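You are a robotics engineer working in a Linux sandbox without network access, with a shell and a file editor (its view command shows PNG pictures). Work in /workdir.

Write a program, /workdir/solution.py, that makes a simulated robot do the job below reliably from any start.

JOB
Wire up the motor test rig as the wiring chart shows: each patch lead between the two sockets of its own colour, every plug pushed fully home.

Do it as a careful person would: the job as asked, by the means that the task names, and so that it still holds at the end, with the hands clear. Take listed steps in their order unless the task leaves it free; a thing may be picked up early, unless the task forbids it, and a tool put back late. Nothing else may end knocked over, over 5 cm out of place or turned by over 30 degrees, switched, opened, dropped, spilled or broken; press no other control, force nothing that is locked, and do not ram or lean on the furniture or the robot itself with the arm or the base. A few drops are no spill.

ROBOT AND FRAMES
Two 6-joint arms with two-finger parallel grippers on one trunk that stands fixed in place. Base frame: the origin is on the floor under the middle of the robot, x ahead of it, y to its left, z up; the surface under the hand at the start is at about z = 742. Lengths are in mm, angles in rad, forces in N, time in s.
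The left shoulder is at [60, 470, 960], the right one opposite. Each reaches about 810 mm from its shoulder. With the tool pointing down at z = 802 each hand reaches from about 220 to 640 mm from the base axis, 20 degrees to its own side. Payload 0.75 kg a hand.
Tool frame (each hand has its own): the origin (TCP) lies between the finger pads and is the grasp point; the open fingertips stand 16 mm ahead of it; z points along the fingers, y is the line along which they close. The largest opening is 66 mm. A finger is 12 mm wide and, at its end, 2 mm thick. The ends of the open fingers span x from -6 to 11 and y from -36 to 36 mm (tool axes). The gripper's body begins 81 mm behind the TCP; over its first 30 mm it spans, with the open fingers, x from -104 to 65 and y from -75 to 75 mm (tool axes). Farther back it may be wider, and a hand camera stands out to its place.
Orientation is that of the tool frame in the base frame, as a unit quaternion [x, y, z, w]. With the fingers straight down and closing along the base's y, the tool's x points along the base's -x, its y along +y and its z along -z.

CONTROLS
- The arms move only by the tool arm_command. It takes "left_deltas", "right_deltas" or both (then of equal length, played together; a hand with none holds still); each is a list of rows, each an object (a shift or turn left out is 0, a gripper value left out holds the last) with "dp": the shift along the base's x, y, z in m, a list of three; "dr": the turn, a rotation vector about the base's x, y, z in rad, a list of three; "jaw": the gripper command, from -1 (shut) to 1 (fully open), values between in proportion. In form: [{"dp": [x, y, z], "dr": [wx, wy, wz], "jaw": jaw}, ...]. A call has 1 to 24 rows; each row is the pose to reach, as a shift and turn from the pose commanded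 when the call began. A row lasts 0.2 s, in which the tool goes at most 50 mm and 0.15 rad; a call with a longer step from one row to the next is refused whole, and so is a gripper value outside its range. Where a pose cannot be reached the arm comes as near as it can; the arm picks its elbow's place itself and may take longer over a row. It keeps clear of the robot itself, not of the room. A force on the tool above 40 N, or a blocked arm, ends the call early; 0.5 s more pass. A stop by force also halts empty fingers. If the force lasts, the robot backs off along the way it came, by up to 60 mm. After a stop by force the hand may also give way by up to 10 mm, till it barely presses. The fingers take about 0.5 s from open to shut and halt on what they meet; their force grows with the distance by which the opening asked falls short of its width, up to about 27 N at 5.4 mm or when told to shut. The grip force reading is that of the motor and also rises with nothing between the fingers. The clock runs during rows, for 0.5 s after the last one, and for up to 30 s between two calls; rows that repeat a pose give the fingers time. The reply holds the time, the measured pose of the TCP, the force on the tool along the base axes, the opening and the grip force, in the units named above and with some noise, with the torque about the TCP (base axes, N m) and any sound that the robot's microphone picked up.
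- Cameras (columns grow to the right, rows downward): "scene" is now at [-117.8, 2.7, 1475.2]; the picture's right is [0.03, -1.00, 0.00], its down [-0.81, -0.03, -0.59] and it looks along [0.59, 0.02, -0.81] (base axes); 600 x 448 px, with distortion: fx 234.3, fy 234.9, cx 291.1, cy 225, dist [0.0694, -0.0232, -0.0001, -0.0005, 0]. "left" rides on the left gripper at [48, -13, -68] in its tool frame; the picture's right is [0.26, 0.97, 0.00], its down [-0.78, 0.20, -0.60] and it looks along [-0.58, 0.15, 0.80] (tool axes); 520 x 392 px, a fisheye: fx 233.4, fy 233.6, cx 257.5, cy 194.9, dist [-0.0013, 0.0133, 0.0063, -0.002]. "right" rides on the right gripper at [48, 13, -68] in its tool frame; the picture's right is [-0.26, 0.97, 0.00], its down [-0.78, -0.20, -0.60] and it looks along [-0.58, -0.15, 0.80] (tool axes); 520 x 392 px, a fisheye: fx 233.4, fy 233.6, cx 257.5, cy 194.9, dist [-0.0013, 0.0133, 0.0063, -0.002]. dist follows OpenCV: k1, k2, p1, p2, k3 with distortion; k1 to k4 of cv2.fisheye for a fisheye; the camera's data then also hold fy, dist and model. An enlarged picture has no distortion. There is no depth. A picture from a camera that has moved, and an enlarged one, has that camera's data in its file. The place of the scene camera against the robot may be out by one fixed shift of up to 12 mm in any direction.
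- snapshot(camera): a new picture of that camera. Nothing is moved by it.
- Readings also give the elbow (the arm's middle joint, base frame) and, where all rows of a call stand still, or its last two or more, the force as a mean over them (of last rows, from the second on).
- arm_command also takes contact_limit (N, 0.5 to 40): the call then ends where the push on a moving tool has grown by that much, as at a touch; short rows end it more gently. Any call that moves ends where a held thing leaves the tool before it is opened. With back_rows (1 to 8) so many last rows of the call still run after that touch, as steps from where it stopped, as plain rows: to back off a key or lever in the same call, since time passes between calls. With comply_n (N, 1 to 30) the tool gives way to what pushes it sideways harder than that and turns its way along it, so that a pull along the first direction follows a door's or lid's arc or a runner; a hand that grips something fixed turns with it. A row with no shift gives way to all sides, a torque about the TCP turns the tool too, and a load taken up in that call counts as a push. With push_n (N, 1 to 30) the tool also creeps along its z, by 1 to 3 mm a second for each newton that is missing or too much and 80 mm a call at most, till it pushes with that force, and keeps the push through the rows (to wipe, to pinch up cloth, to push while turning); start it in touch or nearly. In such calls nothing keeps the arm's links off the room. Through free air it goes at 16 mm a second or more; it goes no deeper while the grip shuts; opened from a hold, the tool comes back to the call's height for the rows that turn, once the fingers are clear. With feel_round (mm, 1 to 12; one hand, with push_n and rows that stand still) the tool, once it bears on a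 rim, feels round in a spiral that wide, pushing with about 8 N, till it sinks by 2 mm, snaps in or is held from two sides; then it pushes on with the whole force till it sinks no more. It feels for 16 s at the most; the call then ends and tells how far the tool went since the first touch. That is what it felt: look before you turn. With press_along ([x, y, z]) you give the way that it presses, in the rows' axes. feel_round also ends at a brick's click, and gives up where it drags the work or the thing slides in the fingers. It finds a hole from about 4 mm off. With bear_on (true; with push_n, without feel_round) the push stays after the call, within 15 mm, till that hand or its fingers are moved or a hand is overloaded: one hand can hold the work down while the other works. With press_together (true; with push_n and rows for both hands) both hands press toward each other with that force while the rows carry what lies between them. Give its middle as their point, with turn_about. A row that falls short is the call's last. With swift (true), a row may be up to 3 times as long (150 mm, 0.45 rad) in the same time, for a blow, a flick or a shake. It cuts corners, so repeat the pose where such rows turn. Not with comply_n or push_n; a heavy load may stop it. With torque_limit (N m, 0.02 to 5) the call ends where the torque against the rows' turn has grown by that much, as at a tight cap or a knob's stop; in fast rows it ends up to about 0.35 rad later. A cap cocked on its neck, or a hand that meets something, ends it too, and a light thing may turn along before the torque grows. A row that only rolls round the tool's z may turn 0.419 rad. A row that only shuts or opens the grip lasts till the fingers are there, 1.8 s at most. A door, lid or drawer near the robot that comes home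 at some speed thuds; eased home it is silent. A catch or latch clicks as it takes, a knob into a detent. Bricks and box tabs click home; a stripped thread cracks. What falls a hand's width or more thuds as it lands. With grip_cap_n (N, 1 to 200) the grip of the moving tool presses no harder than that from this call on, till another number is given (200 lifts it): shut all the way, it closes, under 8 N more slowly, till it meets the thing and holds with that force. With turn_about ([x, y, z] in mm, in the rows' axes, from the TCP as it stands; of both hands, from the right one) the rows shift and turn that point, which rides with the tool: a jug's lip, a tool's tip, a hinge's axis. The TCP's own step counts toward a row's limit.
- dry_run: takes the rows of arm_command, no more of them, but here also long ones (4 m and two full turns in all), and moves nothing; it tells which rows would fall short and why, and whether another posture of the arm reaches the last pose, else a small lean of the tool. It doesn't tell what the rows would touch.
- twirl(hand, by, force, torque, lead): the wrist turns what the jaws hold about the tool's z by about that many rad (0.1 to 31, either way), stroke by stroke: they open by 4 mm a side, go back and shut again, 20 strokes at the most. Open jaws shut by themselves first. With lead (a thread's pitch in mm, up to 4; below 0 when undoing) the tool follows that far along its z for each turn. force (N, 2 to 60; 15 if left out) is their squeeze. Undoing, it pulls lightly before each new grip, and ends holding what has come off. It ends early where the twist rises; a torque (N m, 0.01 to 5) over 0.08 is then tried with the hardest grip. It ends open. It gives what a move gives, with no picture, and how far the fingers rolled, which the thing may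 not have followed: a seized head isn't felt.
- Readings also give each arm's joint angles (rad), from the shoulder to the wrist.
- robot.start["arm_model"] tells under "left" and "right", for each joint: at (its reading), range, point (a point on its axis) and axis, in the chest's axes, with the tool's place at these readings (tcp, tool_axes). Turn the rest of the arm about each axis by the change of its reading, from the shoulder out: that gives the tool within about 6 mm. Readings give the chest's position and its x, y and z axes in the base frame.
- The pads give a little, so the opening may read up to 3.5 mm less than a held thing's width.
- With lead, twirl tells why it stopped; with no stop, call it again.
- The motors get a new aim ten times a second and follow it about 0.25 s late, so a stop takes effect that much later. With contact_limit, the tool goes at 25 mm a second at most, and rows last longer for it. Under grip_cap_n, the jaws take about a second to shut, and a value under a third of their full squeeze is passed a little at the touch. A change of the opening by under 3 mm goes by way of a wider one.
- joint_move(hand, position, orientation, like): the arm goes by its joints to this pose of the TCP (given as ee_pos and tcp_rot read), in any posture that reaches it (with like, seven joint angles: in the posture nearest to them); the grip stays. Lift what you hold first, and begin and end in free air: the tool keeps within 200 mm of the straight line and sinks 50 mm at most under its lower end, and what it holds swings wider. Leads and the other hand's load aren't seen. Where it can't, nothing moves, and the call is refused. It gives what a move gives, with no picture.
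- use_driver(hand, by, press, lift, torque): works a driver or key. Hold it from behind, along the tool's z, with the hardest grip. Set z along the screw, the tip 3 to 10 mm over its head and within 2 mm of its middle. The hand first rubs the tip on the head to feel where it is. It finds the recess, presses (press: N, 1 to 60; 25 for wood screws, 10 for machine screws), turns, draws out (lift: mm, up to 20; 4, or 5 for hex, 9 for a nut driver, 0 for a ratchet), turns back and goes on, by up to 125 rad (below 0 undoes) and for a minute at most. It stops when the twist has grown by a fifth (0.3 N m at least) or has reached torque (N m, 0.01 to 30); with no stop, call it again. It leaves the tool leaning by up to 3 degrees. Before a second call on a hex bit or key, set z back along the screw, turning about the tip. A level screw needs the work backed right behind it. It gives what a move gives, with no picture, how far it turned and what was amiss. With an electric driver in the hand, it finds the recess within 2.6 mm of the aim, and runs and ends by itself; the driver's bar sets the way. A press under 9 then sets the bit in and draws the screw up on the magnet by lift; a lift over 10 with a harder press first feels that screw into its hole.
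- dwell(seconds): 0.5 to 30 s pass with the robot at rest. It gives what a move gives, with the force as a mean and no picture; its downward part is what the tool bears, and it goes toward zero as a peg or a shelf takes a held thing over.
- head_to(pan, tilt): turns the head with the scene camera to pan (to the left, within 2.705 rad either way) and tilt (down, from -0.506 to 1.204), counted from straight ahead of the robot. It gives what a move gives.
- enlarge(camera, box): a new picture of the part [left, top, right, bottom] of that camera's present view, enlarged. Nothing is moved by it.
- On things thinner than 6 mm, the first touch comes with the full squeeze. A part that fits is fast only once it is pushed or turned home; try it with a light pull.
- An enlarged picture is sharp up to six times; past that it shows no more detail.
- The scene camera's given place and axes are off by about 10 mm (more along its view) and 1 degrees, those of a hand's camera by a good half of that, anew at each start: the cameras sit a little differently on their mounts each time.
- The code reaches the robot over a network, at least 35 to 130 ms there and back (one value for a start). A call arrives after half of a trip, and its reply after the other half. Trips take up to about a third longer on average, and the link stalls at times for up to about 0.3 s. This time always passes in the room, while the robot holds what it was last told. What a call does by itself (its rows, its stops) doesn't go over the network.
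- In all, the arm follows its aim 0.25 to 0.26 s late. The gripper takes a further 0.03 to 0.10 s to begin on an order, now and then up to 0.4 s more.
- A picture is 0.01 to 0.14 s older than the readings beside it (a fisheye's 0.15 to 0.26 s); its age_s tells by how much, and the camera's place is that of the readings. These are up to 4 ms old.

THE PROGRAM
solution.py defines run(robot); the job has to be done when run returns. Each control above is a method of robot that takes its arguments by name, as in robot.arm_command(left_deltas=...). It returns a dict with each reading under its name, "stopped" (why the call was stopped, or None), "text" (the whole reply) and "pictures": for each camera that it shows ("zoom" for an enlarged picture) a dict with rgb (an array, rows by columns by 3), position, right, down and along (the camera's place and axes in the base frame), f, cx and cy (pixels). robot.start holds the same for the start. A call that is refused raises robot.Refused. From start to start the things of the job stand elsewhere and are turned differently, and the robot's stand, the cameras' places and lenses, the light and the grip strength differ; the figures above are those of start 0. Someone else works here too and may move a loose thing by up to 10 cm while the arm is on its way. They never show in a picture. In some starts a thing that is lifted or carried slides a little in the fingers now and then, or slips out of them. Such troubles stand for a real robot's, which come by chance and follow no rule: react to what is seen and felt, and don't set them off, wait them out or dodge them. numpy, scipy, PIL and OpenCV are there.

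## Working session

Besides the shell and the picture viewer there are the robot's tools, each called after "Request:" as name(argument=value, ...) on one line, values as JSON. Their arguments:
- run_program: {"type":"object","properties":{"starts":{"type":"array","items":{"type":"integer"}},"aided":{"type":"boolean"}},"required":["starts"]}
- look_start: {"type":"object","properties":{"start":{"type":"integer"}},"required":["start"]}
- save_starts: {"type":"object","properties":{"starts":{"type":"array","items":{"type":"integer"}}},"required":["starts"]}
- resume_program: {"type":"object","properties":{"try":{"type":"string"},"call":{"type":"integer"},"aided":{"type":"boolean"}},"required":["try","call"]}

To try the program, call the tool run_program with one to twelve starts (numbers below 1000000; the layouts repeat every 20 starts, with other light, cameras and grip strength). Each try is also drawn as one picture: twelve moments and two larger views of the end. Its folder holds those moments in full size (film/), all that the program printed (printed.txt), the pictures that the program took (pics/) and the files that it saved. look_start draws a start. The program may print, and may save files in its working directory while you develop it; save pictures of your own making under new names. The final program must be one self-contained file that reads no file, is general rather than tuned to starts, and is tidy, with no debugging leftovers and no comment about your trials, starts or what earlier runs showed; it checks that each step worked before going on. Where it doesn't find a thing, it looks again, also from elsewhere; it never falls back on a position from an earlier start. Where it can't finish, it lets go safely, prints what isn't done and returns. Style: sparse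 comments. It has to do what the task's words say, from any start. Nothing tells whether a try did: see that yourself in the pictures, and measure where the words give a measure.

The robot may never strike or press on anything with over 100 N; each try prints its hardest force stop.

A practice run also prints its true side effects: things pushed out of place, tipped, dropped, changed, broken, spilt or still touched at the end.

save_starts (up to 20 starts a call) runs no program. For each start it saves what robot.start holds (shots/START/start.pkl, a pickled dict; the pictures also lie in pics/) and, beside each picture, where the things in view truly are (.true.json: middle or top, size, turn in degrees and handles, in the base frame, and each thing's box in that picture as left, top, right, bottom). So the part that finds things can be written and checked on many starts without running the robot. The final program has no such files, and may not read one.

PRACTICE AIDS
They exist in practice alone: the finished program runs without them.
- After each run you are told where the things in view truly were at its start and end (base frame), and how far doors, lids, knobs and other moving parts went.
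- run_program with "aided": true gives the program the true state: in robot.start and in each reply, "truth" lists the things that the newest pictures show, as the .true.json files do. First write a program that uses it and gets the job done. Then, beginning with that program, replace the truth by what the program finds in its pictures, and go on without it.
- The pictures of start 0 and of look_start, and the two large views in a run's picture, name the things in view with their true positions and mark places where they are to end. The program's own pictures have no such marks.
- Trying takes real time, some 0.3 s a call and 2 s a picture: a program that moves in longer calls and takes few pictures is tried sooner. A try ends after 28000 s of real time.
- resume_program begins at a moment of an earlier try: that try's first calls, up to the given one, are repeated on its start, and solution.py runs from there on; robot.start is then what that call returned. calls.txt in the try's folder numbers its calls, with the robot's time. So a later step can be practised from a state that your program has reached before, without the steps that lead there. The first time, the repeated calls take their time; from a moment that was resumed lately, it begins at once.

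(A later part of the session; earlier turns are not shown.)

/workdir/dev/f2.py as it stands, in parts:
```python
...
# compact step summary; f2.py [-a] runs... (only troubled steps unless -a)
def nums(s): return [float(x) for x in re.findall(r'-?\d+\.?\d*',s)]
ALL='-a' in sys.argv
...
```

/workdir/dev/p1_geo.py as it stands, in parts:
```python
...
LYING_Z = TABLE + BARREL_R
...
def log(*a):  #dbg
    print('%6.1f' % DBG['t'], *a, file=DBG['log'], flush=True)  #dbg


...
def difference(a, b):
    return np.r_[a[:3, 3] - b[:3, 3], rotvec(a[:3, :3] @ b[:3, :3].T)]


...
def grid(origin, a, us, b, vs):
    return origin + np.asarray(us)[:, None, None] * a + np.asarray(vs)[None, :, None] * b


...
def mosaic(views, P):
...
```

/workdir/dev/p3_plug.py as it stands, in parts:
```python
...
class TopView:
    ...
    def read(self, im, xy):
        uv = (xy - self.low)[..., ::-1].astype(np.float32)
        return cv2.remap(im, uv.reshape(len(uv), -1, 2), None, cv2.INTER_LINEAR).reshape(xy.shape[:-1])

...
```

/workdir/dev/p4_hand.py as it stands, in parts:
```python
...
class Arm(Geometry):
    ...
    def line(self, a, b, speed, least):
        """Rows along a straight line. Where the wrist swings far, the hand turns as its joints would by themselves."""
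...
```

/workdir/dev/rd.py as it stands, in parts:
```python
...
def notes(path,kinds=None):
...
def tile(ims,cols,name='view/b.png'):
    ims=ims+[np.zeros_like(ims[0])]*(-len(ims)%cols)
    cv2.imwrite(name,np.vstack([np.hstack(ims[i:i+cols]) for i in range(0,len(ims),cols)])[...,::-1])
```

```bash
cd /workdir; python3 dev/f2.py runs/015_*; for r in runs/015_*; do grep stands $r/log.txt | tail -1; done; tail -60 runs/015_start24/log.txt | cut -c1-170
```

```text
runs/015_start22 31 steps, 17 clean
   419.9 == tug orange [431.62 -3.87 747.95] [-120.1 -49.75 -0. ] right tz3.6 [tug grip 0.0 tip z 4.5] [tugged 0.0 [6. 1.12 4.43] [-4.38 -]
   438.1 == tug orange [441.85 6.81 747.95] [-130. -0. -0.] right tz0.9 [tug grip 2.0 tip z 1.1] [tugged 2.0 [-128.64 0.58 4.15] [ 3]
   566.0 white L9 t30 c0.5 (365 109 5) hv0.93 tz-0.5 |1.00 d1(-3 -1) |0.93 OK17
   646.4 green L2 t15 c2.0 (448 377 26) hv0.92 tz-1.6 |0.85 NOSOCK d2(-1 -0) |0.92 NOSOCK OK17
   690.2 green L8 t30 c1.5 (464 332 24) hv0.85 tz2.3 STOP:force GAP22.4
   705.0 green L8 t30 c3.6 (473 337 26) hv0.79 [covered]
   712.8 == tug green [371.66 305.86 747.95] [-70.71 -70.71 -0. ] left tz1.0 [tug grip 0.0 tip z 1.3] [tugged 0.0 [2.92 0.3 1.33] [-2.99 ]
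   727.9 green L8 t38 c4.8 (476 346 27) hv0.84 tz3.1 GAP1.3
   744.1 == tug green [451.43 328.16 747.95] [-130. -0. -0.] left tz1.2 [tug grip 2.2 tip z 1.9] [HELD BACK [-16.96 -0.33 -9.19] Tru] [tugged 2.0 [-94.77 0.5 13.22] [18.] [CAME OUT 0 0]
   766.9 red L0 t38 c4.0 (471 376 7) hv0.91 tz0.2 dr0.83 x-6 z+3 p+16 [no seat] [put down (array([330. , 356.05]), ]
   825.1 green L8 t30 c0.8 (402 372 70) hv0.97 tz-1.1 STOP:slip [lost 0.0]
   883.0 == again 1 0.700000000000002 0.7139727936289353 left tz35.9 d21(0 3)
   908.5 == again 16 0.5000000000000018 0.026667262504904976 right tz35.5 d16(0 -0)
   932.5 == again 10 0.700000000000002 0.6071967517537132 left tz37.2 GAP10.8 d20(1 2)
runs/015_start24 31 steps, 13 clean
   56.6 green L2 t30 c0.8 (420 213 6) hv0.98 tz0.1 |0.95 NOSOCK d1(-3 -0) |0.98 NOSOCK OK17
   102.0 green L8 t30 c2.1 (418 258 23) hv0.97 tz0.2 |0.90 STOP:blocked OK18 [HELD BACK [ -4.07 7.76 -18.73] Fal]
   232.6 blue R10 t38 c1.6 (360 -174 20) hv0.93 tz2.0 |0.95 d0(3 1) |0.90 NOSOCK OK15
   548.9 purple R13 t15 c3.9 (451 -231 7) hv0.63 [covered]
   557.6 == tug purple [ 362.06 -240.12 747.95] [-100. -0. -0.] right tz0.9 [tug grip 2.8 tip z 1.1] [HELD BACK [-8.56 3.82 -2.91] True] [tugged 2.8 [-8.08 -3.63 6.92] [ 9.]
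   616.8 purple R13 t22 c5.3 (457 -223 15) hv0.68 [covered]
   625.2 == tug purple [ 401.15 -237.64 747.95] [-130. -0. -0.] right tz0.5 [tug grip 1.9 tip z 0.5] [HELD BACK [-8. -4.62 -4.91] True] [tugged 1.9 [-47.8 4.85 8.87] [ 8.4]
   645.5 purple R13 t8 c2.9 (478 -168 21) hv0.94 STOP:force tz10.7 [HELD BACK [-5.63 -5.03 -8.46] Fals]
   663.1 purple R13 t8 c4.2 (478 -168 21) hv0.90 [HELD BACK [ 2.06 0.63 -10.93] True] tz9.0
   714.4 white L9 t45 c14.3 (476 160 -7) hv0.63 tz2.0 STOP:force [HELD BACK [ -9.84 1.76 -14.15] Tru] [HELD BACK [ -5.67 4.46 -11.5 ] Fal] [no tug white]
   733.3 == tug purple [ 427.98 -186.42 747.95] [-100. -0. -0.] right tz0.6 [tug grip 2.2 tip z 0.8] [HELD BACK [-15.77 -2.23 -7.67] Tru] [tugged 2.2 [-84.37 2.58 11.61] [10] [no tug white]
   757.5 purple R13 t15 c4.4 (374 -129 50) hv0.73 [covered] [no tug white]
   766.7 == tug purple [ 317.37 -207.4 747.95] [ -49.75 -120.1 -0. ] right tz0.5 [tug grip 2.8 tip z 0.7] [tugged 2.8 [ -49.24 -120.44 3.35] ]
   792.0 purple R13 t30 c2.1 (308 -222 72) hv0.97 tz1.8 |0.95 OK16 [no tug white]
   829.2 == again 11 0.800000000000002 0.0 right tz36.7 GAP10.5 d18(1 2) [no tug white]
   854.2 == again 12 0.6000000000000019 0.0 right tz36.7 d17(0 2) [no tug white]
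   881.2 == again 15 0.6000000000000019 0.4383147217979741 right tz37.4 d19(1 2) [no tug white]
   900.0 == again 16 1.0000000000000022 0.5124129674061537 right tz36.6 d16(1 0) [no tug white] [no tug white] [no tug white] [no tug white] [no tug white] [no tug white]
runs/015_start26 48 steps, 14 clean
   56.9 == tug brown [ 488.75 -438.38 747.95] [-130. -0. -0.] right tz-0.7 [tug grip 2.6 tip z -0.3] [tugged 2.6 [-128.85 0.15 4.45] [ 3]
   112.8 green L8 t30 c3.4 (477 188 4) hv0.90 tz0.2 |0.98 d1(-3 1) |0.95 OK18
   193.4 == tug black [482.68 205.81 747.95] [-120.1 -49.75 -0. ] left tz3.6 [tug grip 2.6 tip z 3.9] [HELD BACK [-16.7 -2.31 -11.16] Tru] [tugged 2.6 [-17.51 -11.61 15.19] []
   216.6 black L6 t45 c2.2 (518 237 44) hv0.69
   230.5 black L6 t45 c4.7 (518 237 44) hv0.65
   244.4 == tug black [473.1 195.58 747.95] [-120.1 -49.75 -0. ] left tz3.4 [tug grip 1.3 tip z 3.6] [HELD BACK [-9.95 -1.42 -6.42] True] [tugged 1.3 [-7.18 -5.57 10.44] [11]
   500.6 yellow R3 t22 c13.7 (477 -57 39) hv0.80 tz4.0 GAP10.9 [HELD BACK [-5.96 -4.18 -6.34] True]
   520.2 yellow R3 t22 c11.5 (464 -55 36) hv0.97 tz0.4 GAP10.6 [no seat] [put down (array([330. , 64.28]), n]
   546.3 == tug yellow [306.74 15.88 747.95] [ -0. -130. -0.] right tz1.2 [tug grip 1.7 tip z 2.4] [tugged 1.7 [ 0.88 -129.3 5.29] [ 3]
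   575.2 yellow R3 t15 c12.3 (317 -60 68) hv0.93 tz0.7 dr0.94 x+4 z-1 p+2 [no seat] [put down (array([330. , 64.28]), n]
   602.7 blue R10 t30 c0.9 (415 -300 -17) hv0.93 tz1.1 |0.95 OK16 [search blue 361.0037923856839 -117]
   641.9 == tug blue [ 364.43 -144.37 747.95] [130. -0. -0.] right tz1.1 [tug grip 1.7 tip z 1.1] [tugged 1.3 [127.42 0.92 1.58] [-6.] [search blue 496.8943986231983 -168]
   679.1 == tug blue [ 476.54 -181.5 747.95] [-120.1 49.75 -0. ] right tz3.6 [tug grip 2.0 tip z 4.9] [HELD BACK [-14.12 7.94 -7.88] True] [tugged 2.0 [-2.91 -0.73 12. ] [10.] [search blue 502.6482371049715 -164]
   704.5 == tug blue [ 488.14 -171.09 747.95] [-130. -0. -0.] right tz6.0 [tug grip 0.0 tip z 5.8] [tugged 0.0 [ 3.37 -3.26 5.75] [-10] [search blue 505.92837570583373 -15]
   728.7 == tug blue [ 475.55 -168.76 747.95] [-130. -0. -0.] right tz3.7 [tug grip 0.0 tip z 4.3] [tugged 0.0 [3.3 2.8 4.37] [-4.7 -3]
   744.7 white R9 t30 c3.5 (487 -30 20) hv0.82 [covered]
   755.6 == tug white [433.47 -51.14 747.95] [-92.39 -38.27 -0. ] right tz0.9 [tug grip 1.3 tip z 1.9] [tugged 1.3 [-90.28 -38.19 4.46] [ ]
   819.0 white R4 t30 c3.9 (423 -8 42) hv0.85 tz0.8 |0.96 d1(2 1) |0.91 d1(3 1) |0.98 STOP:blocked OK16 [HELD BACK [ -3.31 -8.44 -20.81] Fa] [no tug black]
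   907.3 purple R13 t15 c5.5 (442 -300 43) hv0.85 tz0.3 |0.93 OK17 [search blue 421.2937895724038 -92.]
   947.5 blue R14 t15 c3.3 (434 -121 106) hv0.16 h15 [search blue 421.30448061189276 -92]
   968.8 == tug blue [ 445.41 -163.28 747.95] [-70.71 70.71 -0. ] right tz0.3 [tug grip 1.3 tip z 0.5] [HELD BACK [-12.73 8.44 -2.38] True] [tugged 1.3 [-34.33 38.74 6.53] [-0]
   992.4 == tug black [456.9 170.77 747.95] [-91.92 -91.92 -0. ] left tz0.6 [tug grip 1.3 tip z 0.7] [HELD BACK [-11.82 -9.01 -1.18] Tru] [tugged 1.3 [-80.05 -82.87 5.12] [1] [HELD BACK [-11.37 -6.47 -1.37] Fal] [HELD BACK [9.91 6.34 0.05] False]
   1017.4 black L6 t30 c1.7 (478 164 41) hv0.90
   1063.2 black L6 t30 c4.2 (478 164 41) hv0.92
   1075.0 == tug black [433.18 128.36 747.95] [-49.5 -49.5 -0. ] left tz0.2 [tug grip 1.7 tip z 0.3] [tugged 1.7 [-47.47 -48.47 3.57] [-]
   1130.6 blue R14 t22 c5.0 (418 -243 -66) hv0.32
   1141.0 blue R14 t15 c6.5 (418 -242 -66) hv0.47
   1151.5 == tug blue [ 396.8 -189.4 747.95] [-91.92 91.92 -0. ] right tz1.1 [tug grip 1.7 tip z 1.0] [tugged 1.7 [-92.45 90.67 3.89] [-1]
   1179.7 blue L14 t38 c11.9 (299 -148 -111) hv0.86 tz-0.1 [no seat] [put down (array([365. , -95.72]), ]
   1247.5 == again 1 1.4000000000000026 0.0 left tz37.5 d17(-1 2)
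   1272.2 == again 8 1.3000000000000025 0.0 right tz38.4 GAP10.6 d19(0 3)
   1297.7 == again 4 1.1000000000000023 0.0 left tz36.6 GAP10.6 STOP:blocked d16(-1 1) [HELD BACK [ -5.93 7.08 -14.88] Fal]
   1323.8 == again 10 1.2000000000000024 0.0 right tz38.1 d19(0 3)
   1348.8 == again 6 1.1000000000000023 0.731615179098488 right tz37.3 GAP10.6 STOP:blocked d17(0 2) [HELD BACK [ -6.2 -7.33 -16.9 ] Fal]
runs/015_start27 32 steps, 17 clean
   265.9 blue R10 t38 c1.5 (404 -185 15) hv0.96 tz0.2 |0.97 d1(3 2) |0.79 OK15
   511.8 == tug orange [ 429.39 -162.59 747.95] [-120.1 -49.75 -0. ] right tz0.8 [tug grip 2.5 tip z 0.2] [HELD BACK [-9.16 -0.61 -6.42] True] [tugged 2.2 [-8. -6.54 10.07] [11.1]
   542.8 == tug orange [ 418.26 -171.67 747.95] [-100. -0. -0.] right tz-1.7 [tug grip 2.2 tip z -0.7] [HELD BACK [-9.93 0.14 -4.05] True] [tugged 2.2 [-56.78 -0.14 7.84] [ 8] [HELD BACK [-10.69 -1.06 -4.89] Fal]
   569.9 orange R15 t22 c5.9 (497 -188 3) hv0.73 [covered]
   579.6 == tug orange [ 423.24 -192.9 747.95] [-130. -0. -0.] right tz-1.0 [tug grip 2.2 tip z -1.6] [HELD BACK [-12.83 2.36 -5.88] True] [tugged 2.2 [-5.86 -2.39 9.47] [12.]
   609.8 red L5 t30 c5.7 (476 160 -7) hv0.83 tz1.0 dr0.58 x+0 z-0 p-1 [trapped] [HELD BACK [-10.18 -7.93 -0.97] Fal] [HELD BACK [ 7.88 7.77 -0.04] False]
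   628.5 == tug red [379.26 123.58 747.95] [-100. -0. -0.] left tz-0.8 [tug grip 1.4 tip z -0.5] [HELD BACK [-16.27 0.28 -0.82] True] [tugged 1.4 [-83.76 -0.33 4.85] [ 2] [HELD BACK [-15.89 0.76 -0.47] Fals]
   723.2 orange R15 t15 c7.1 (490 -187 8) hv0.71 [covered]
   732.8 == tug orange [ 437.17 -193.52 747.95] [-130. -0. -0.] right tz-2.0 [tug grip 2.0 tip z -1.8] [HELD BACK [-12.98 1.26 -5.54] True] [tugged 2.0 [-42.78 -1.27 9.12] [12] [search orange 352.42227527328924 -]
   777.1 == tug orange [ 336.89 -146.09 747.95] [ 49.75 120.1 -0. ] right tz-1.3 [tug grip 1.7 tip z -0.6] [tugged 1.7 [ 50.05 119.66 3.56] [-]
   884.6 == tug yellow [475.94 -49.69 747.95] [-130. -0. -0.] left tz2.8 [tug grip 2.5 tip z 3.7] [HELD BACK [-7.91 -1.08 -4.65] True] [tugged 2.5 [-10.71 1.14 8.66] [ 7.]
   906.3 == tug yellow [460. -27.49 747.95] [-91.92 91.92 -0. ] left tz-0.6 [tug grip 2.0 tip z -0.3] [tugged 1.7 [-90.14 90.42 5.76] [ 4]
   969.2 == again 6 0.6000000000000019 0.07983128325212571 left tz36.7 STOP:blocked d16(-0 1) [HELD BACK [ -5.53 6.32 -17.03] Fal]
   995.4 == again 9 0.800000000000002 0.0 right tz36.8 GAP10.6 STOP:blocked d18(-0 3) [HELD BACK [ -4.83 -3.63 -15.25] Fa]
   1021.9 == again 2 0.6000000000000019 0.0 left tz36.2 d15(-0 -0)
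 957.1 stands 1:0.9 6:0.6 14:0.3 10:0.3 16:-0.1 11:0.2 5:0.6 0:-0.4 17:0.1 13:0.2 15:0.1 12:0.1 7:0.1 3:0.1 9:0.1 4:0.3 2:0.2 8:-0.2 proud []
 926.7 stands 2:0.4 8:0.3 1:0.2 6:0.4 14:0.1 10:0.2 11:-0.1 16:-0.2 0:0.0 5:0.2 15:0.3 12:-0.3 3:0.0 7:-0.1 17:0.1 4:0.3 13:0.1 proud []
1372.5 stands 2:0.6 8:0.5 1:0.9 16:0.8 11:0.9 0:0.8 5:0.7 12:0.5 15:0.3 7:0.8 10:0.8 9:0.5 4:0.4 17:0.3 13:0.4 3:0.4 6:0.4 14:0.1 proud []
1048.6 stands 4:0.2 9:-0.1 2:0.1 8:0.2 1:0.2 6:0.1 10:0.5 14:0.5 13:0.7 17:0.6 16:0.4 11:0.3 12:0.5 0:0.2 5:0.1 15:0.1 3:0.2 7:0.1 proud []
 854.2 == again 12 0.6000000000000019 0.0 right
 860.5   settle [ 0.06 -1.94  0.65]
 861.6   settle [-1.19 -1.1   0.63]
 862.8   settle [-0.49  0.51  0.14]
 864.8 down miss [ 0.24 -0.17 -1.81] tip z 36.7 [-4.4 -4.4  1.8]
 866.6 shut 10.2 [0.73 0.15 0.79] [-5.12 -2.95  2.96]
 868.6   press 11 0 [17.36  0.86  1.14] [-0.12 -0.23  0.47] [-17.6   -4.19   2.56] 
 870.1   press 16 0 [17.46  0.69  1.05] [-0.17 -0.24  0.22] [-18.    -1.2    3.64] 
 871.7   press 21 0 [17.67  0.56  1.12] [-0.05 -0.34  0.25] [-16.32   5.44  -2.63] 
 873.2   press 26 0 [17.86  0.97  1.32] [-0.49 -0.34  0.96] [-22.26   3.24  -4.55] 
 875.4   press 0 0 [17.08  0.45  1.73] [ 0.2  -0.37  0.2 ] [ 6.3  4.  -4.5] 
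 881.2 look white 1 [1.43]
 881.2 stands 2:0.4 8:0.3 1:0.2 6:0.5 14:0.1 10:0.2 11:-0.2 16:1.1 0:0.0 5:0.2 15:0.6 12:-0.3 3:0.1 7:-0.3 17:0.0 4:0.3 13:0.1 proud [15, 16]
 881.2 order ['white']
 881.2 no tug white
 881.2 == again 15 0.6000000000000019 0.4383147217979741 right
 886.8   settle [ 1.49 -0.13 -0.18]
 888.7 down miss [ 0.95 -0.18 -1.11] tip z 37.4 [-4.7 -3.   2.1]
 890.6 shut 10.2 [2.93 0.45 2.57] [-3.95 -0.97  1.6 ]
 892.6   press 11 0 [18.9   0.49  2.61] [ 0.21 -0.34  0.08] [-9.86  0.18  3.26] 
 894.1   press 0 0 [18.8   0.65  2.41] [ 0.19 -0.34  0.2 ] [0.9 0.5 5.8] 
 900.0 look white 1 [1.43]
 900.0 stands 2:0.4 8:0.3 1:0.2 6:0.4 14:0.1 10:0.2 11:-0.2 16:1.0 0:-0.1 5:0.2 15:0.3 12:-0.3 3:0.0 7:-0.1 17:0.0 4:0.3 13:0.0 proud [16]
 900.0 order ['white']
 900.0 no tug white
 900.0 == again 16 1.0000000000000022 0.5124129674061537 right
 905.3   settle [-0.06 -1.47 -0.33]
 906.5   settle [-1.23 -1.39  0.69]
 907.6   settle [-0.52  1.81 -0.34]
 910.7 down miss [-1.79 -1.03 -1.99] tip z 36.6 [-4.5 -3.2  2.1]
 912.6 shut 10.2 [-1.7   0.08  0.31] [-4.14 -0.96  1.1 ]
 914.6   press 11 0 [14.44  0.46 -0.04] [-0.07  0.2   0.39] [-17.64  -1.93   2.47] 
 916.2   press 16 0 [14.73  0.64 -0.22] [-0.24  0.32  0.57] [-25.43  -2.79   3.09] 
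 917.8   press 21 0 [14.86  0.62 -0.28] [-0.32  0.31  0.43] [-29.69  -2.2    3.69] 
 919.3   press 26 0 [16.18  1.24 -0.1 ] [-0.37 -0.    0.68] [-30.85  -1.2    2.61] 
 921.5   press 0 0 [15.79  0.98  0.22] [-0.14 -0.03  0.26] [ 4.8  3.2 -3.6] 
 926.7 look white 1 [1.43]
 926.7 stands 2:0.4 8:0.4 1:0.2 6:0.5 14:0.1 10:0.2 11:-0.1 16:-0.1 0:-0.1 5:0.2 15:0.3 12:-0.3 3:0.1 7:-0.1 17:0.1 4:0.3 13:0.0 proud []
 926.7 order ['white']
 926.7 no tug white
 926.7 look white 1 [1.41]
 926.7 stands 2:0.4 8:0.3 1:0.2 6:0.5 14:0.1 10:0.2 11:-0.1 16:-0.1 0:-0.1 5:0.2 15:0.3 12:-0.3 3:0.1 7:-0.1 17:0.0 4:0.2 13:0.1 proud []
 926.7 order ['white']
 926.7 no tug white
 926.7 look white 1 [1.41]
 926.7 stands 2:0.4 8:0.3 1:0.1 6:0.5 14:0.1 10:0.2 11:-0.1 16:-0.1 0:0.0 5:0.2 15:0.3 12:-0.3 3:0.1 7:-0.1 17:0.0 4:0.3 13:0.0 proud []
 926.7 order ['white']
 926.7 no tug white
 926.7 look white 1 [1.41]
 926.7 stands 2:0.4 8:0.4 1:0.2 6:0.5 14:0.1 10:0.2 11:-0.2 16:-0.1 0:-0.1 5:0.2 15:0.3 12:-0.3 3:0.1 7:-0.1 17:0.2 4:0.2 13:0.1 proud []
 926.7 order ['white']
 926.7 no tug white
 926.7 look white 1 [1.41]
 926.7 stands 2:0.4 8:0.3 1:0.2 6:0.5 14:0.1 10:0.2 11:-0.2 16:-0.3 0:0.0 5:0.2 15:0.3 12:-0.3 3:0.1 7:-0.1 17:0.0 4:0.3 13:0.1 proud []
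 926.7 order ['white']
 926.7 no tug white
 926.7 look white 1 [1.41]
 926.7 stands 2:0.4 8:0.3 1:0.2 6:0.4 14:0.1 10:0.2 11:-0.1 16:-0.2 0:0.0 5:0.2 15:0.3 12:-0.3 3:0.0 7:-0.1 17:0.1 4:0.3 13:0.1 proud []
 926.7 order ['white']
 926.7 no tug white
```

View /workdir/runs/015_start24/film.png

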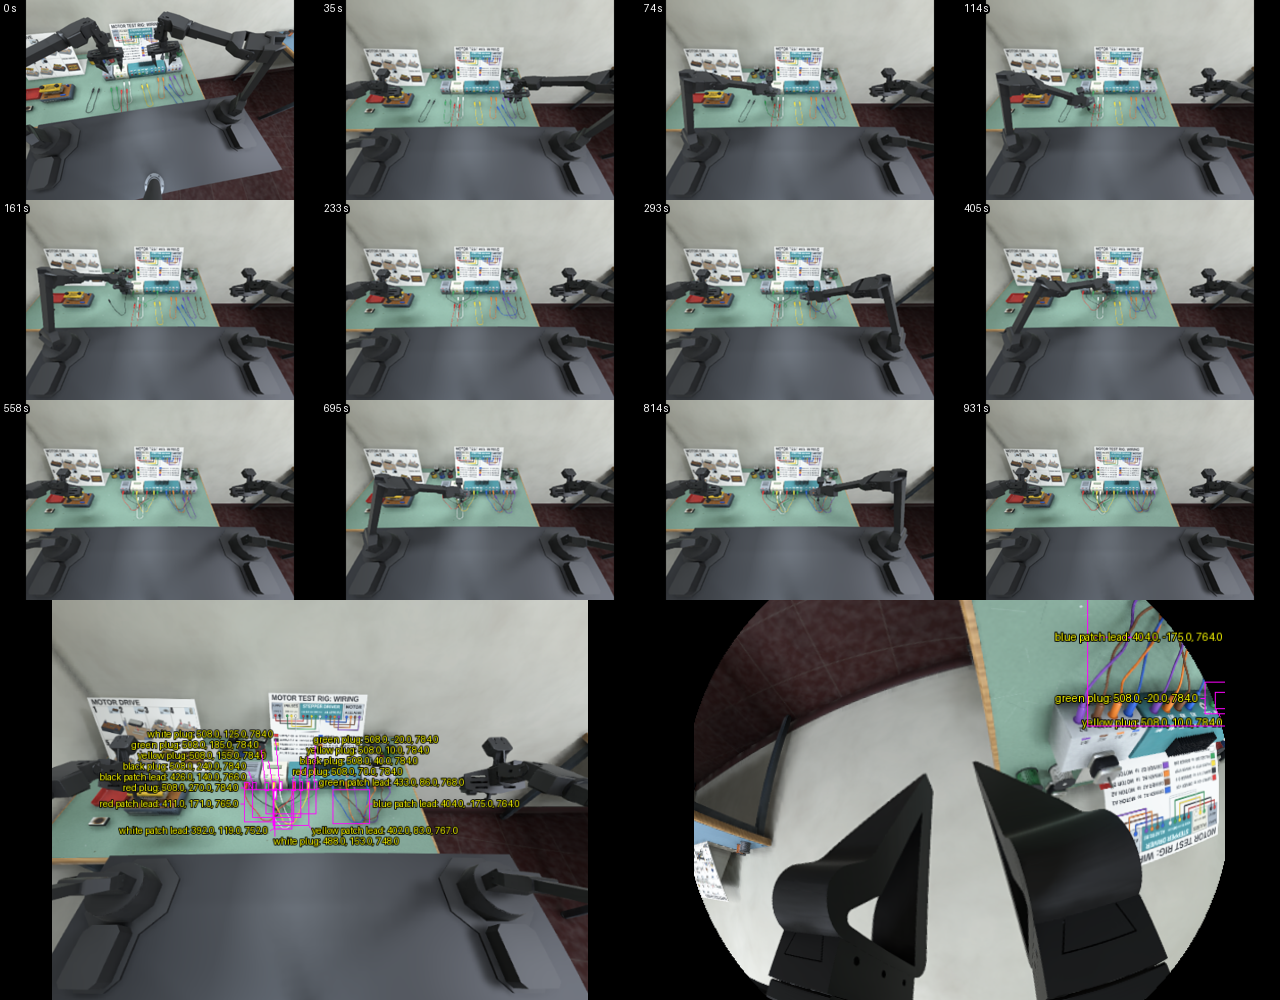

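```bash
cd /workdir && cat dev/v2.py; python3 dev/f2.py -a runs/015_start24 | cut -c1-100; python3 dev/v2.py runs/015_start24 0 8 14 20 21 30
```

```text
import sys; sys.path.insert(0,'dev')
from rd import *
# top views of looks: v2.py run idx...
L=list(notes(sys.argv[1],('look',)))
ims=[]
for i in map(int,sys.argv[2:]):
    k,t,d=L[i]
    mid=d['S'][:,1].mean()
    P=grid(np.array([560,mid+420,LYING_Z+10]),-X,np.arange(0,330,1.0),-Y,np.arange(0,800,1.0))
    im,_=mosaic(d['views'],P)
    im=np.clip(255*(im/255)**0.8,0,255).astype(np.uint8).copy()
    cv2.putText(im,'%d t=%.0f home %d'%(i,t,len(d['home'])),(5,322),0,0.6,(255,0,255),1,cv2.LINE_AA)
    ims.append(im)
print(len(L))
tile(ims,2)
runs/015_start24 31 steps, 13 clean
   56.6 green L2 t30 c0.8 (420 213 6) hv0.98 tz0.1 |0.95 NOSOCK d1(-3 -0) |0.98 NOSOCK OK17
   102.0 green L8 t30 c2.1 (418 258 23) hv0.97 tz0.2 |0.90 STOP:blocked OK18 [HELD BACK [ -4.07 7.76
   135.9 black L1 t15 c2.0 (424 351 -11) hv0.92 tz-0.8 |0.80 OK15
   167.3 black L6 t30 c1.1 (434 390 34) hv0.90 tz-0.3 |1.00 OK17
   200.8 blue R14 t15 c1.6 (374 -213 18) hv0.94 tz0.9 |0.92 OK17
   232.6 blue R10 t38 c1.6 (360 -174 20) hv0.93 tz2.0 |0.95 d0(3 1) |0.90 NOSOCK OK15
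   277.6 brown R11 t38 c2.2 (455 -334 -3) hv0.98 tz1.1 |0.85 OK18
   309.9 brown R16 t30 c1.5 (447 -358 -56) hv0.93 tz1.2 |0.86 OK16
   344.9 red L0 t22 c2.0 (384 176 2) hv0.97 tz-1.4 |0.95 OK17
   376.5 red L5 t22 c2.8 (384 127 -30) hv0.95 tz-0.3 |0.91 OK17
   411.2 orange R15 t30 c2.5 (453 -170 -3) hv0.97 tz1.7 |0.86 OK16
   443.0 orange R12 t45 c5.6 (478 -120 23) hv0.96 tz1.6 |0.63 OK17
   477.6 yellow L3 t30 c0.8 (403 12 6) hv0.97 tz-0.8 |0.98 OK17
   512.8 yellow L7 t30 c1.6 (410 -27 -55) hv0.95 tz-0.2 |0.94 OK18
   548.9 purple R13 t15 c3.9 (451 -231 7) hv0.63 [covered]
   557.6 == tug purple [ 362.06 -240.12 747.95] [-100. -0. -0.] right tz0.9 [tug grip 2.8 tip z 1.1]
   586.7 purple R17 t15 c4.0 (457 -273 7) hv0.68 tz4.9 |0.96 OK16
   616.8 purple R13 t22 c5.3 (457 -223 15) hv0.68 [covered]
   625.2 == tug purple [ 401.15 -237.64 747.95] [-130. -0. -0.] right tz0.5 [tug grip 1.9 tip z 0.5]
   645.5 purple R13 t8 c2.9 (478 -168 21) hv0.94 STOP:force tz10.7 [HELD BACK [-5.63 -5.03 -8.46] Fa
   663.1 purple R13 t8 c4.2 (478 -168 21) hv0.90 [HELD BACK [ 2.06 0.63 -10.93] True] tz9.0
   680.4 white L4 t30 c1.5 (458 112 4) hv0.60 tz-0.6 dr0.31 x+1 z-1 p-1 |0.91 OK17
   714.4 white L9 t45 c14.3 (476 160 -7) hv0.63 tz2.0 STOP:force [HELD BACK [ -9.84 1.76 -14.15] Tru
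   733.3 == tug purple [ 427.98 -186.42 747.95] [-100. -0. -0.] right tz0.6 [tug grip 2.2 tip z 0.8]
   757.5 purple R13 t15 c4.4 (374 -129 50) hv0.73 [covered] [no tug white]
   766.7 == tug purple [ 317.37 -207.4 747.95] [ -49.75 -120.1 -0. ] right tz0.5 [tug grip 2.8 tip z
   792.0 purple R13 t30 c2.1 (308 -222 72) hv0.97 tz1.8 |0.95 OK16 [no tug white]
   829.2 == again 11 0.800000000000002 0.0 right tz36.7 GAP10.5 d18(1 2) [no tug white]
   854.2 == again 12 0.6000000000000019 0.0 right tz36.7 d17(0 2) [no tug white]
   881.2 == again 15 0.6000000000000019 0.4383147217979741 right tz37.4 d19(1 2) [no tug white]
   900.0 == again 16 1.0000000000000022 0.5124129674061537 right tz36.6 d16(1 0) [no tug white] [no 
37
```

View /workdir/view/b.png

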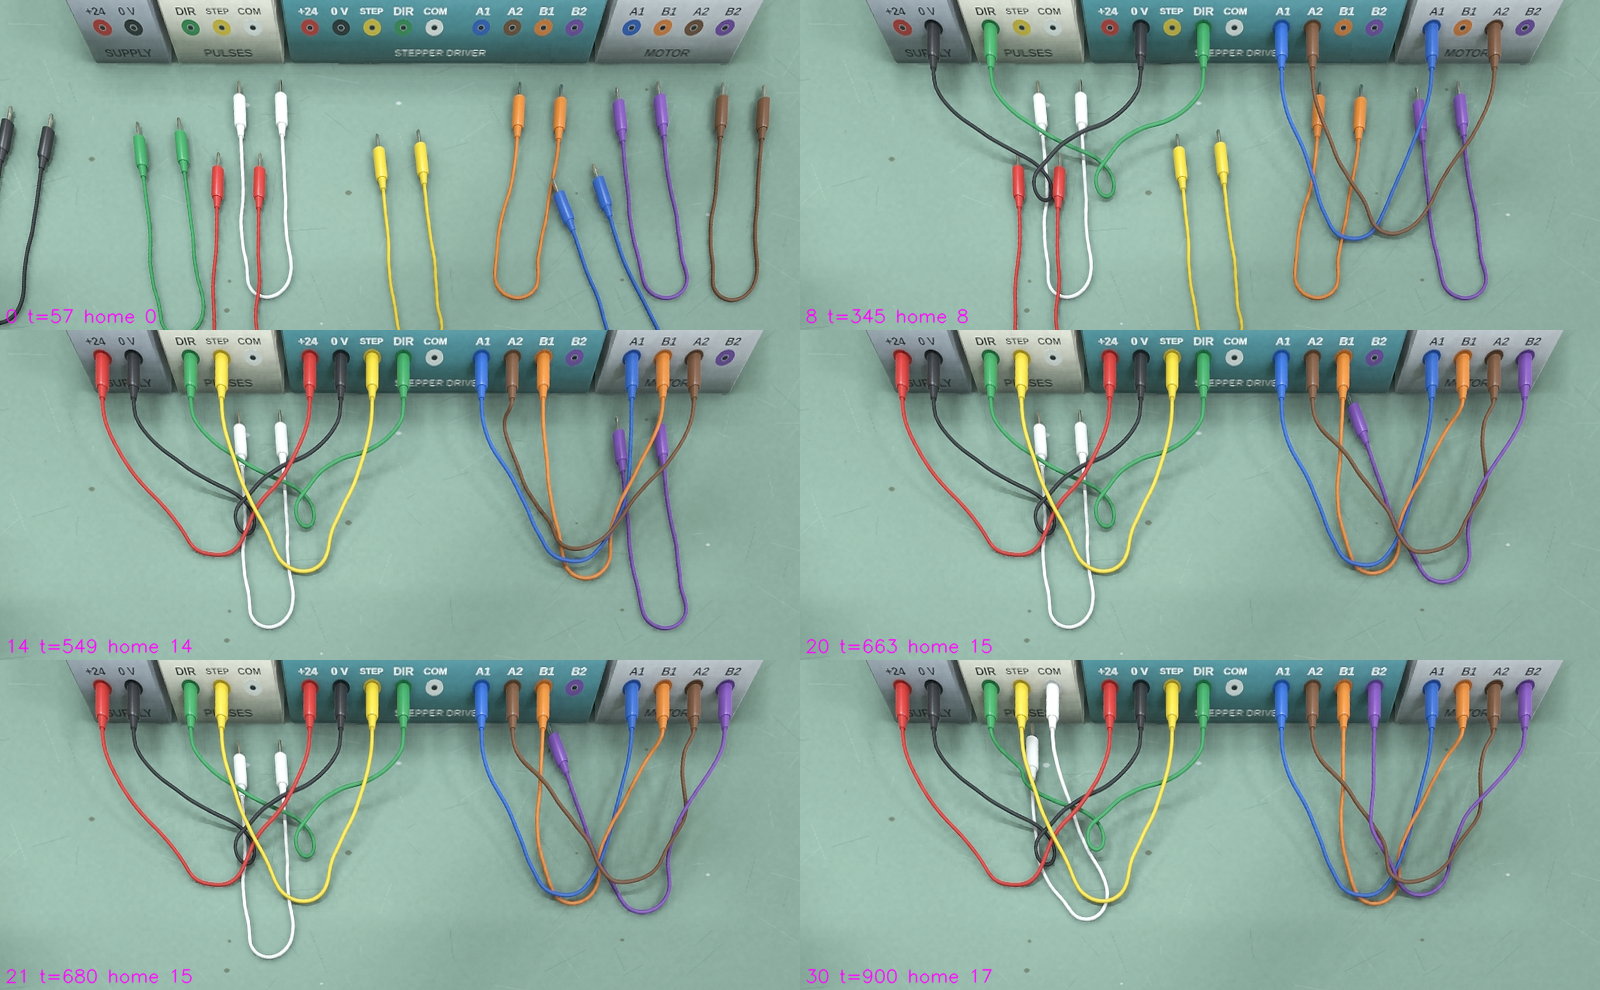

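```bash
cd /workdir && cat > dev/g1.py <<'E'
import sys,re; sys.path.insert(0,'dev')
from rd import *
def nums(s): return [float(x) for x in re.findall(r'-?\d+\.?\d*',s)]
ims=[]
for run in sys.argv[2:]:
    L=list(notes(run,('look',))); lines=open(run+'/log.txt').read().split('\n')
    for i,l in enumerate(lines):
        if '== tug' not in l: continue
        n=nums(l); t=n[0]; p=np.array(n[1:4]); pull=np.array(n[4:7])
        rest=[]
        for m in lines[i+1:]:
            if ' order ' in m: break
            rest.append(m)
        rest=' '.join(rest); held='HELD' in rest.split('tugged')[0]; g=nums(rest.split('tug grip')[1])[0] if 'tug grip' in rest else -1
        got=np.linalg.norm(nums(rest.split('tugged')[1])[1:3]) if 'tugged' in rest else 0
        bad=held or g<0.6
        if sys.argv[1]=='bad' and not bad or sys.argv[1]=='good' and bad: continue
        j=max(j for j in range(len(L)) if L[j][1]<=t+0.1)
        row=[]
        for d in (L[j][2],L[j+1][2]):
            P=grid(np.array([p[0]+110,p[1]+100,LYING_Z]),-X,np.arange(0,220,0.8),-Y,np.arange(0,200,1.0)); P=grid(np.array([p[0]+110,p[1]+100,LYING_Z]),-X,np.arange(0,220,1.),-Y,np.arange(0,200,1.0))
            im=np.clip(255*(mosaic(d['views'],P)[0]/255)**0.8,0,255).astype(np.uint8).copy(); row.append(im)
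        cv2.circle(row[0],(100,110),7,(255,0,255),1); cv2.line(row[0],(100,110),(int(100-pull[1]*.3),int(110-pull[0]*.3)),(255,0,255),1)
        im=np.hstack(row); im[:,-2:]=0; im[-2:]=0
        cv2.putText(im,'%s %.0f %s g%.1f got %.0f'%(run[-2:],t,l.split()[3],g,got),(3,212),0,0.5,(0,0,0),1,cv2.LINE_AA); ims.append(im)
tile(ims[:24],4)
E
python3 dev/g1.py bad runs/015_*
```

```text
(no output)
```

View /workdir/view/b.png

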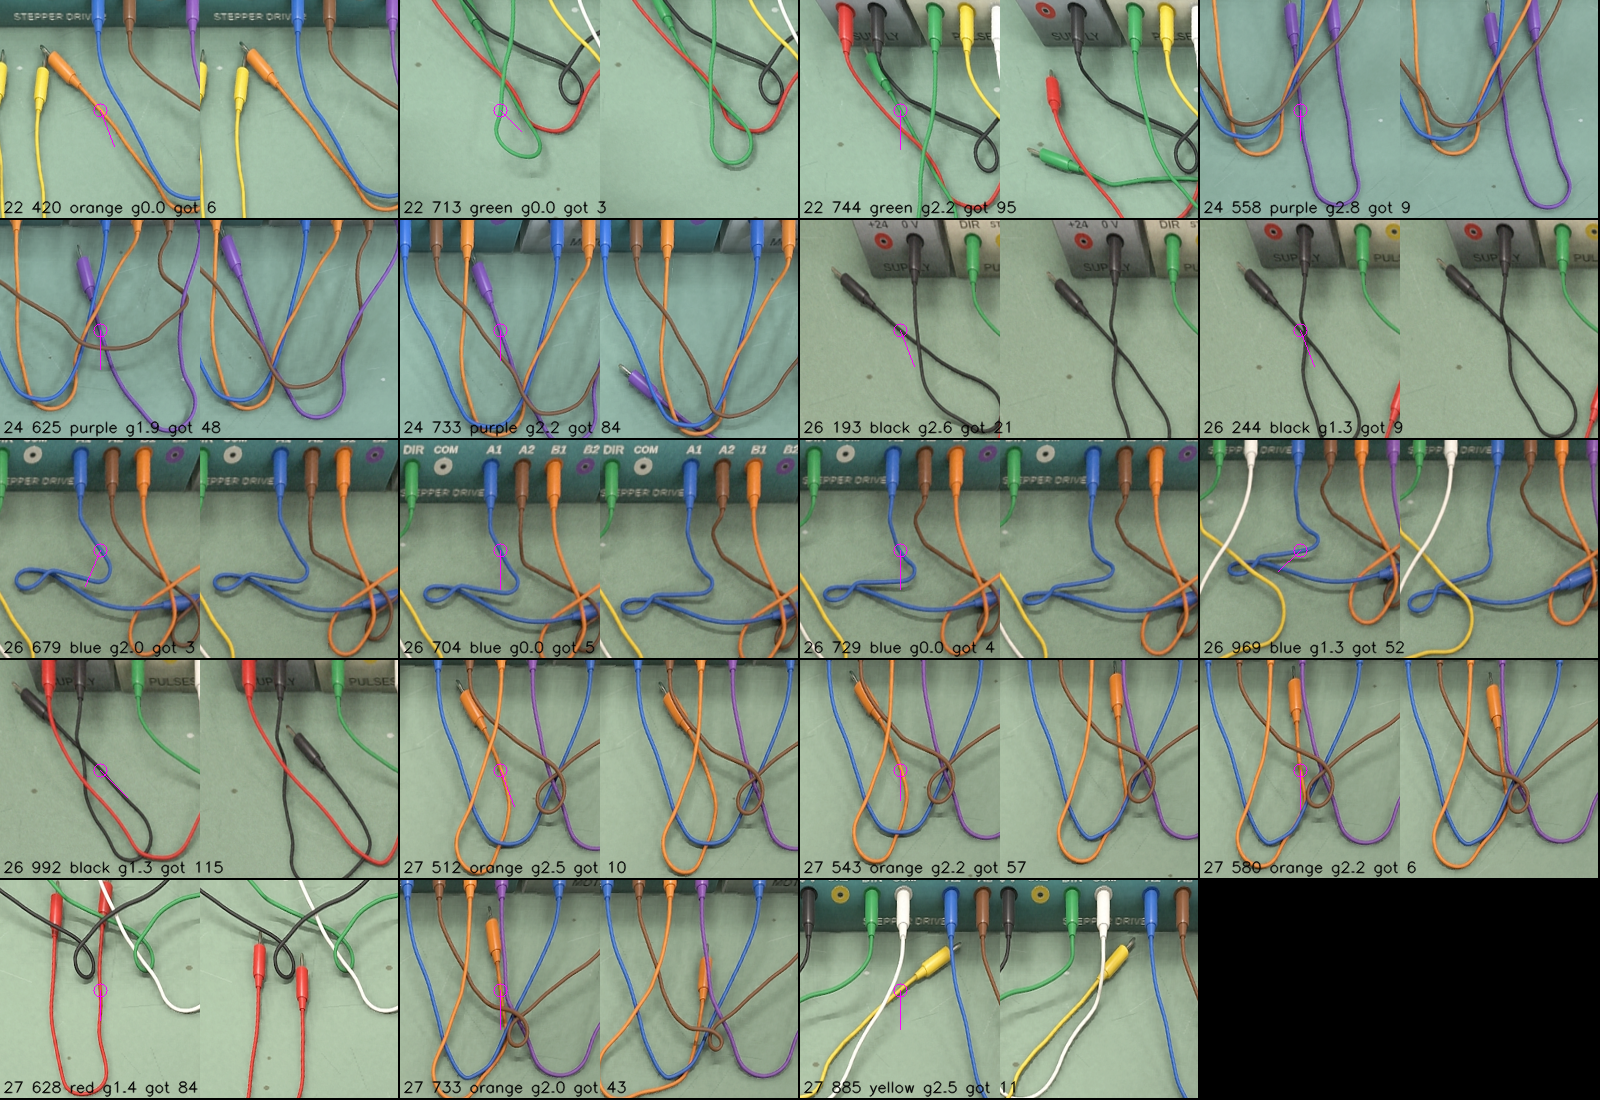

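```bash
cd /workdir && cat > dev/m3.py <<'E'
import sys; sys.path.insert(0,'dev')
from rd import *
for a in sys.argv[1:]:
    run,t0,t1=a.split(':'); print(run)
    for k,t,d in notes('runs/'+run,('move',)):
        if float(t0)<=t<=float(t1):
            r=d['reply']; h=d['hand']
            print('%.1f'%t,len(d['rows']),'goal',d['goal'][:3,3].round(),'miss',difference(d['goal'],d['read'])[:3].round(1),np.degrees(difference(d['goal'],d['read'])[3:]).round(1),'F',r[h+'_wrist_force'],'gap',r[h+'_finger_gap'],'q',d['q'].round(2), [l for l in r['text'].split('\n') if 'short' in l or 'reach' in l or 'near' in l][:1])
E
python3 dev/m3.py 015_start27:614:650 015_start26:1000:1016
```

```text
015_start27
615.3 19 goal [425. 160. 804.] miss [ 1.2  0.9 -0.4] [0.2 0.4 0. ] F [2.2, 0.0, 2.7] gap 21.0 q [ 0.85  0.49  1.91 -0.85  0.47  1.41] []
617.0 5 goal [442. 159. 774.] miss [ 1.4 -0.5  0.7] [-0.1 -0.  -0. ] F [-3.2, 4.0, 3.3] gap 21.8 q [ 0.82  0.59  1.85 -0.89  0.43  1.43] []
619.0 7 goal [449. 158. 759.] miss [-1.3  1.1 -3. ] [ 0.1  0.2 -0.1] F [-3.6, 3.5, 4.5] gap 21.6 q [ 0.8   0.64  1.82 -0.92  0.41  1.45] []
620.0 2 goal [451. 157. 762.] miss [-1.4  0.5 -0.7] [ 0.2 -0.  -0.3] F [-4.2, 4.0, 3.6] gap 21.6 q [ 0.8   0.64  1.81 -0.91  0.41  1.44] []
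622.1 2 goal [424. 159. 767.] miss [-6.2 -1.6 -2.8] [ 0.3  0.2 -0.9] F [6.2, -2.0, -2.8] gap 10.1 q [ 0.83  0.58  1.89 -0.98  0.41  1.57] []
624.7 4 goal [408. 164. 810.] miss [-10.2  -7.9  -1. ] [ 0.1 -0.  -1.7] F [7.8, -2.6, -5.8] gap 21.6 q [ 0.84  0.45  1.96 -0.88  0.48  1.48] []
628.5 16 goal [314. 481. 953.] miss [ 7.9  7.8 -0. ] [-0.  -0.4  1.5] F [4.5, -1.1, 0.5] gap 20.7 q [-0.02 -0.64  2.58  0.02  0.69 -0.09] []
634.0 19 goal [337. 120. 808.] miss [2.  0.7 1. ] [-0.1  0.1  0.4] F [0.7, -0.6, 2.9] gap 20.7 q [ 1.06  0.47  1.88 -0.57  0.67  1.44] []
635.7 5 goal [350. 120. 775.] miss [ 0.5 -0.4  0.1] [-0.2  0.1  0. ] F [-3.6, 3.8, 2.8] gap 15.7 q [ 1.02  0.56  1.86 -0.62  0.61  1.48] []
637.7 7 goal [355. 120. 759.] miss [-0.2 -0.6 -1.2] [-0.1  0.1 -0.1] F [-4.1, 5.2, 5.3] gap 16.0 q [ 1.01  0.6   1.84 -0.64  0.58  1.5 ] []
638.7 2 goal [356. 121. 761.] miss [-0.5  0.3 -0.1] [0.1 0.1 0. ] F [-2.3, 3.2, 2.3] gap 15.7 q [ 1.01  0.6   1.84 -0.64  0.58  1.5 ] []
640.7 2 goal [356. 120. 765.] miss [-1.2 -0.  -0.3] [ 0.   0.3 -0.5] F [1.9, -3.1, -2.8] gap 1.4 q [ 1.01  0.59  1.84 -0.64  0.59  1.5 ] []
641.8 2 goal [339. 120. 766.] miss [-1.5  0.8  0. ] [0.4 0.3 0. ] F [3.4, -4.4, -3.5] gap 1.4 q [ 1.04  0.57  1.88 -0.66  0.58  1.55] []
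642.8 2 goal [322. 120. 766.] miss [-1.4  0.2 -0.6] [ 0.5  0.3 -0.3] F [2.0, -5.3, -5.2] gap 1.4 q [ 1.08  0.55  1.92 -0.67  0.58  1.6 ] []
643.8 2 goal [305. 120. 766.] miss [-1.3  0.6 -0. ] [ 0.4  0.1 -0.3] F [2.9, -5.1, -3.6] gap 1.4 q [ 1.12  0.54  1.95 -0.68  0.58  1.65] []
644.8 2 goal [289. 120. 766.] miss [-1.3  0.6 -1.5] [ 0.5  0.2 -0.4] F [2.3, -4.9, -3.1] gap 1.4 q [ 1.16  0.52  1.98 -0.69  0.58  1.7 ] []
645.9 2 goal [272. 119. 766.] miss [-1.   0.5 -0.9] [ 0.4  0.3 -0.4] F [2.6, -5.0, -3.0] gap 1.4 q [ 1.2   0.51  2.   -0.7   0.59  1.76] []
646.7 2 goal [255. 119. 766.] miss [-16.3   0.3  -0.8] [ 0.4  0.3 -0.5] F [2.7, -4.6, -3.3] gap 1.4 q [ 1.2   0.51  2.01 -0.7   0.59  1.76] ["left hand out of reach, approached as far as the arm can: row 1 (row 1: the arm would meet the robot's body; short by 6.0 mm and 0.0 rad)"]
649.1 4 goal [254. 119. 808.] miss [-15.9   0.8  -0.5] [ 0.3  0.4 -0.2] F [2.8, -4.8, -3.6] gap 16.5 q [ 1.21  0.39  2.01 -0.63  0.67  1.67] []
015_start26
1001.2 7 goal [437. 175. 760.] miss [-0.7  1.5 -2.6] [ 0.4  0.3 -0. ] F [-3.8, 1.9, 5.1] gap 16.2 q [ 0.88  0.76  1.56 -0.69  0.95  1.96] []
1002.2 2 goal [437. 173. 763.] miss [-0.   0.1 -0. ] [-0.1 -0.  -0. ] F [-4.2, 5.0, 3.6] gap 16.2 q [ 0.88  0.76  1.56 -0.69  0.95  1.96] []
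1004.1 2 goal [437. 175. 766.] miss [-0.7  1.  -0.1] [0.2 0.2 0. ] F [3.8, -5.7, -3.8] gap 1.3 q [ 0.88  0.75  1.56 -0.69  0.96  1.95] []
1005.0 2 goal [424. 162. 766.] miss [0.2 0.6 0.4] [0.1 0.2 0.1] F [-4.0, 5.4, 2.1] gap 1.3 q [ 0.92  0.75  1.56 -0.68  0.98  1.98] []
1006.0 2 goal [411. 149. 766.] miss [-0.2 -0.7  0.7] [0.1 0.1 0. ] F [-2.4, 5.2, 1.5] gap 1.3 q [ 0.96  0.76  1.54 -0.67  1.    2.  ] []
1006.9 2 goal [398. 136. 766.] miss [-0.4 -1.1  0.3] [0.1 0.1 0.1] F [-3.1, 6.7, 1.0] gap 1.3 q [ 1.    0.77  1.53 -0.65  1.03  2.02] []
1007.9 2 goal [385. 123. 766.] miss [ 0.2 -0.5 -0.4] [0.  0.  0.1] F [-2.9, 5.8, 1.7] gap 1.3 q [ 1.04  0.78  1.5  -0.64  1.06  2.04] []
1008.9 2 goal [372. 110. 766.] miss [-0.2 -1.   1.1] [-0.   0.   0.1] F [-2.0, 6.3, 2.6] gap 1.3 q [ 1.07  0.79  1.48 -0.62  1.08  2.06] []
1009.8 2 goal [359.  97. 766.] miss [-2.3 -2.2  0.3] [-0.   0.1 -0. ] F [-0.6, 7.5, 3.1] gap 1.3 q [ 1.1   0.81  1.44 -0.61  1.11  2.08] []
1010.8 2 goal [346.  83. 766.] miss [-11.8  -9.   -1.2] [-0.4  0.4 -0.9] F [1.4, 8.7, 2.2] gap 1.3 q [ 1.12  0.82  1.41 -0.6   1.15  2.09] []
1013.1 4 goal [342.  76. 807.] miss [-11.4  -6.5  -1.4] [-0.1  0.3 -0.9] F [4.1, -2.0, -4.1] gap 16.2 q [ 1.14  0.76  1.36 -0.58  1.25  2.07] []
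```

```bash
cd /workdir && ls shots | tr '\n' ' '; cat > dev/g2.py <<'E'
import sys; sys.path.insert(0,'dev')
from rd import *
ims=[]
for run in sys.argv[1:]:
    L=list(notes(run,('look',)))
    for k,t,d in (L[0],L[-1]):
        mid=d['S'][:,1].mean()
        P=grid(np.array([600,mid+520,LYING_Z]),-X,np.arange(0,500,1.3),-Y,np.arange(0,1040,1.3))
        im,_=mosaic(d['views'],P)
        im=np.clip(255*(im/255)**0.8,0,255).astype(np.uint8).copy()
        for x in range(150,600,50): cv2.putText(im,'-%d'%x,(0,int((600-x)/1.3)+4),0,0.4,(255,0,255),1,cv2.LINE_AA)
        ims.append(im)
tile(ims,2)
E
python3 dev/g2.py runs/015_start22 runs/015_start26 runs/015_start27
```

```text
0 1 10 11 12 13 14 15 16 17 18 19 2 3 4 5 6 7 8 9 
```

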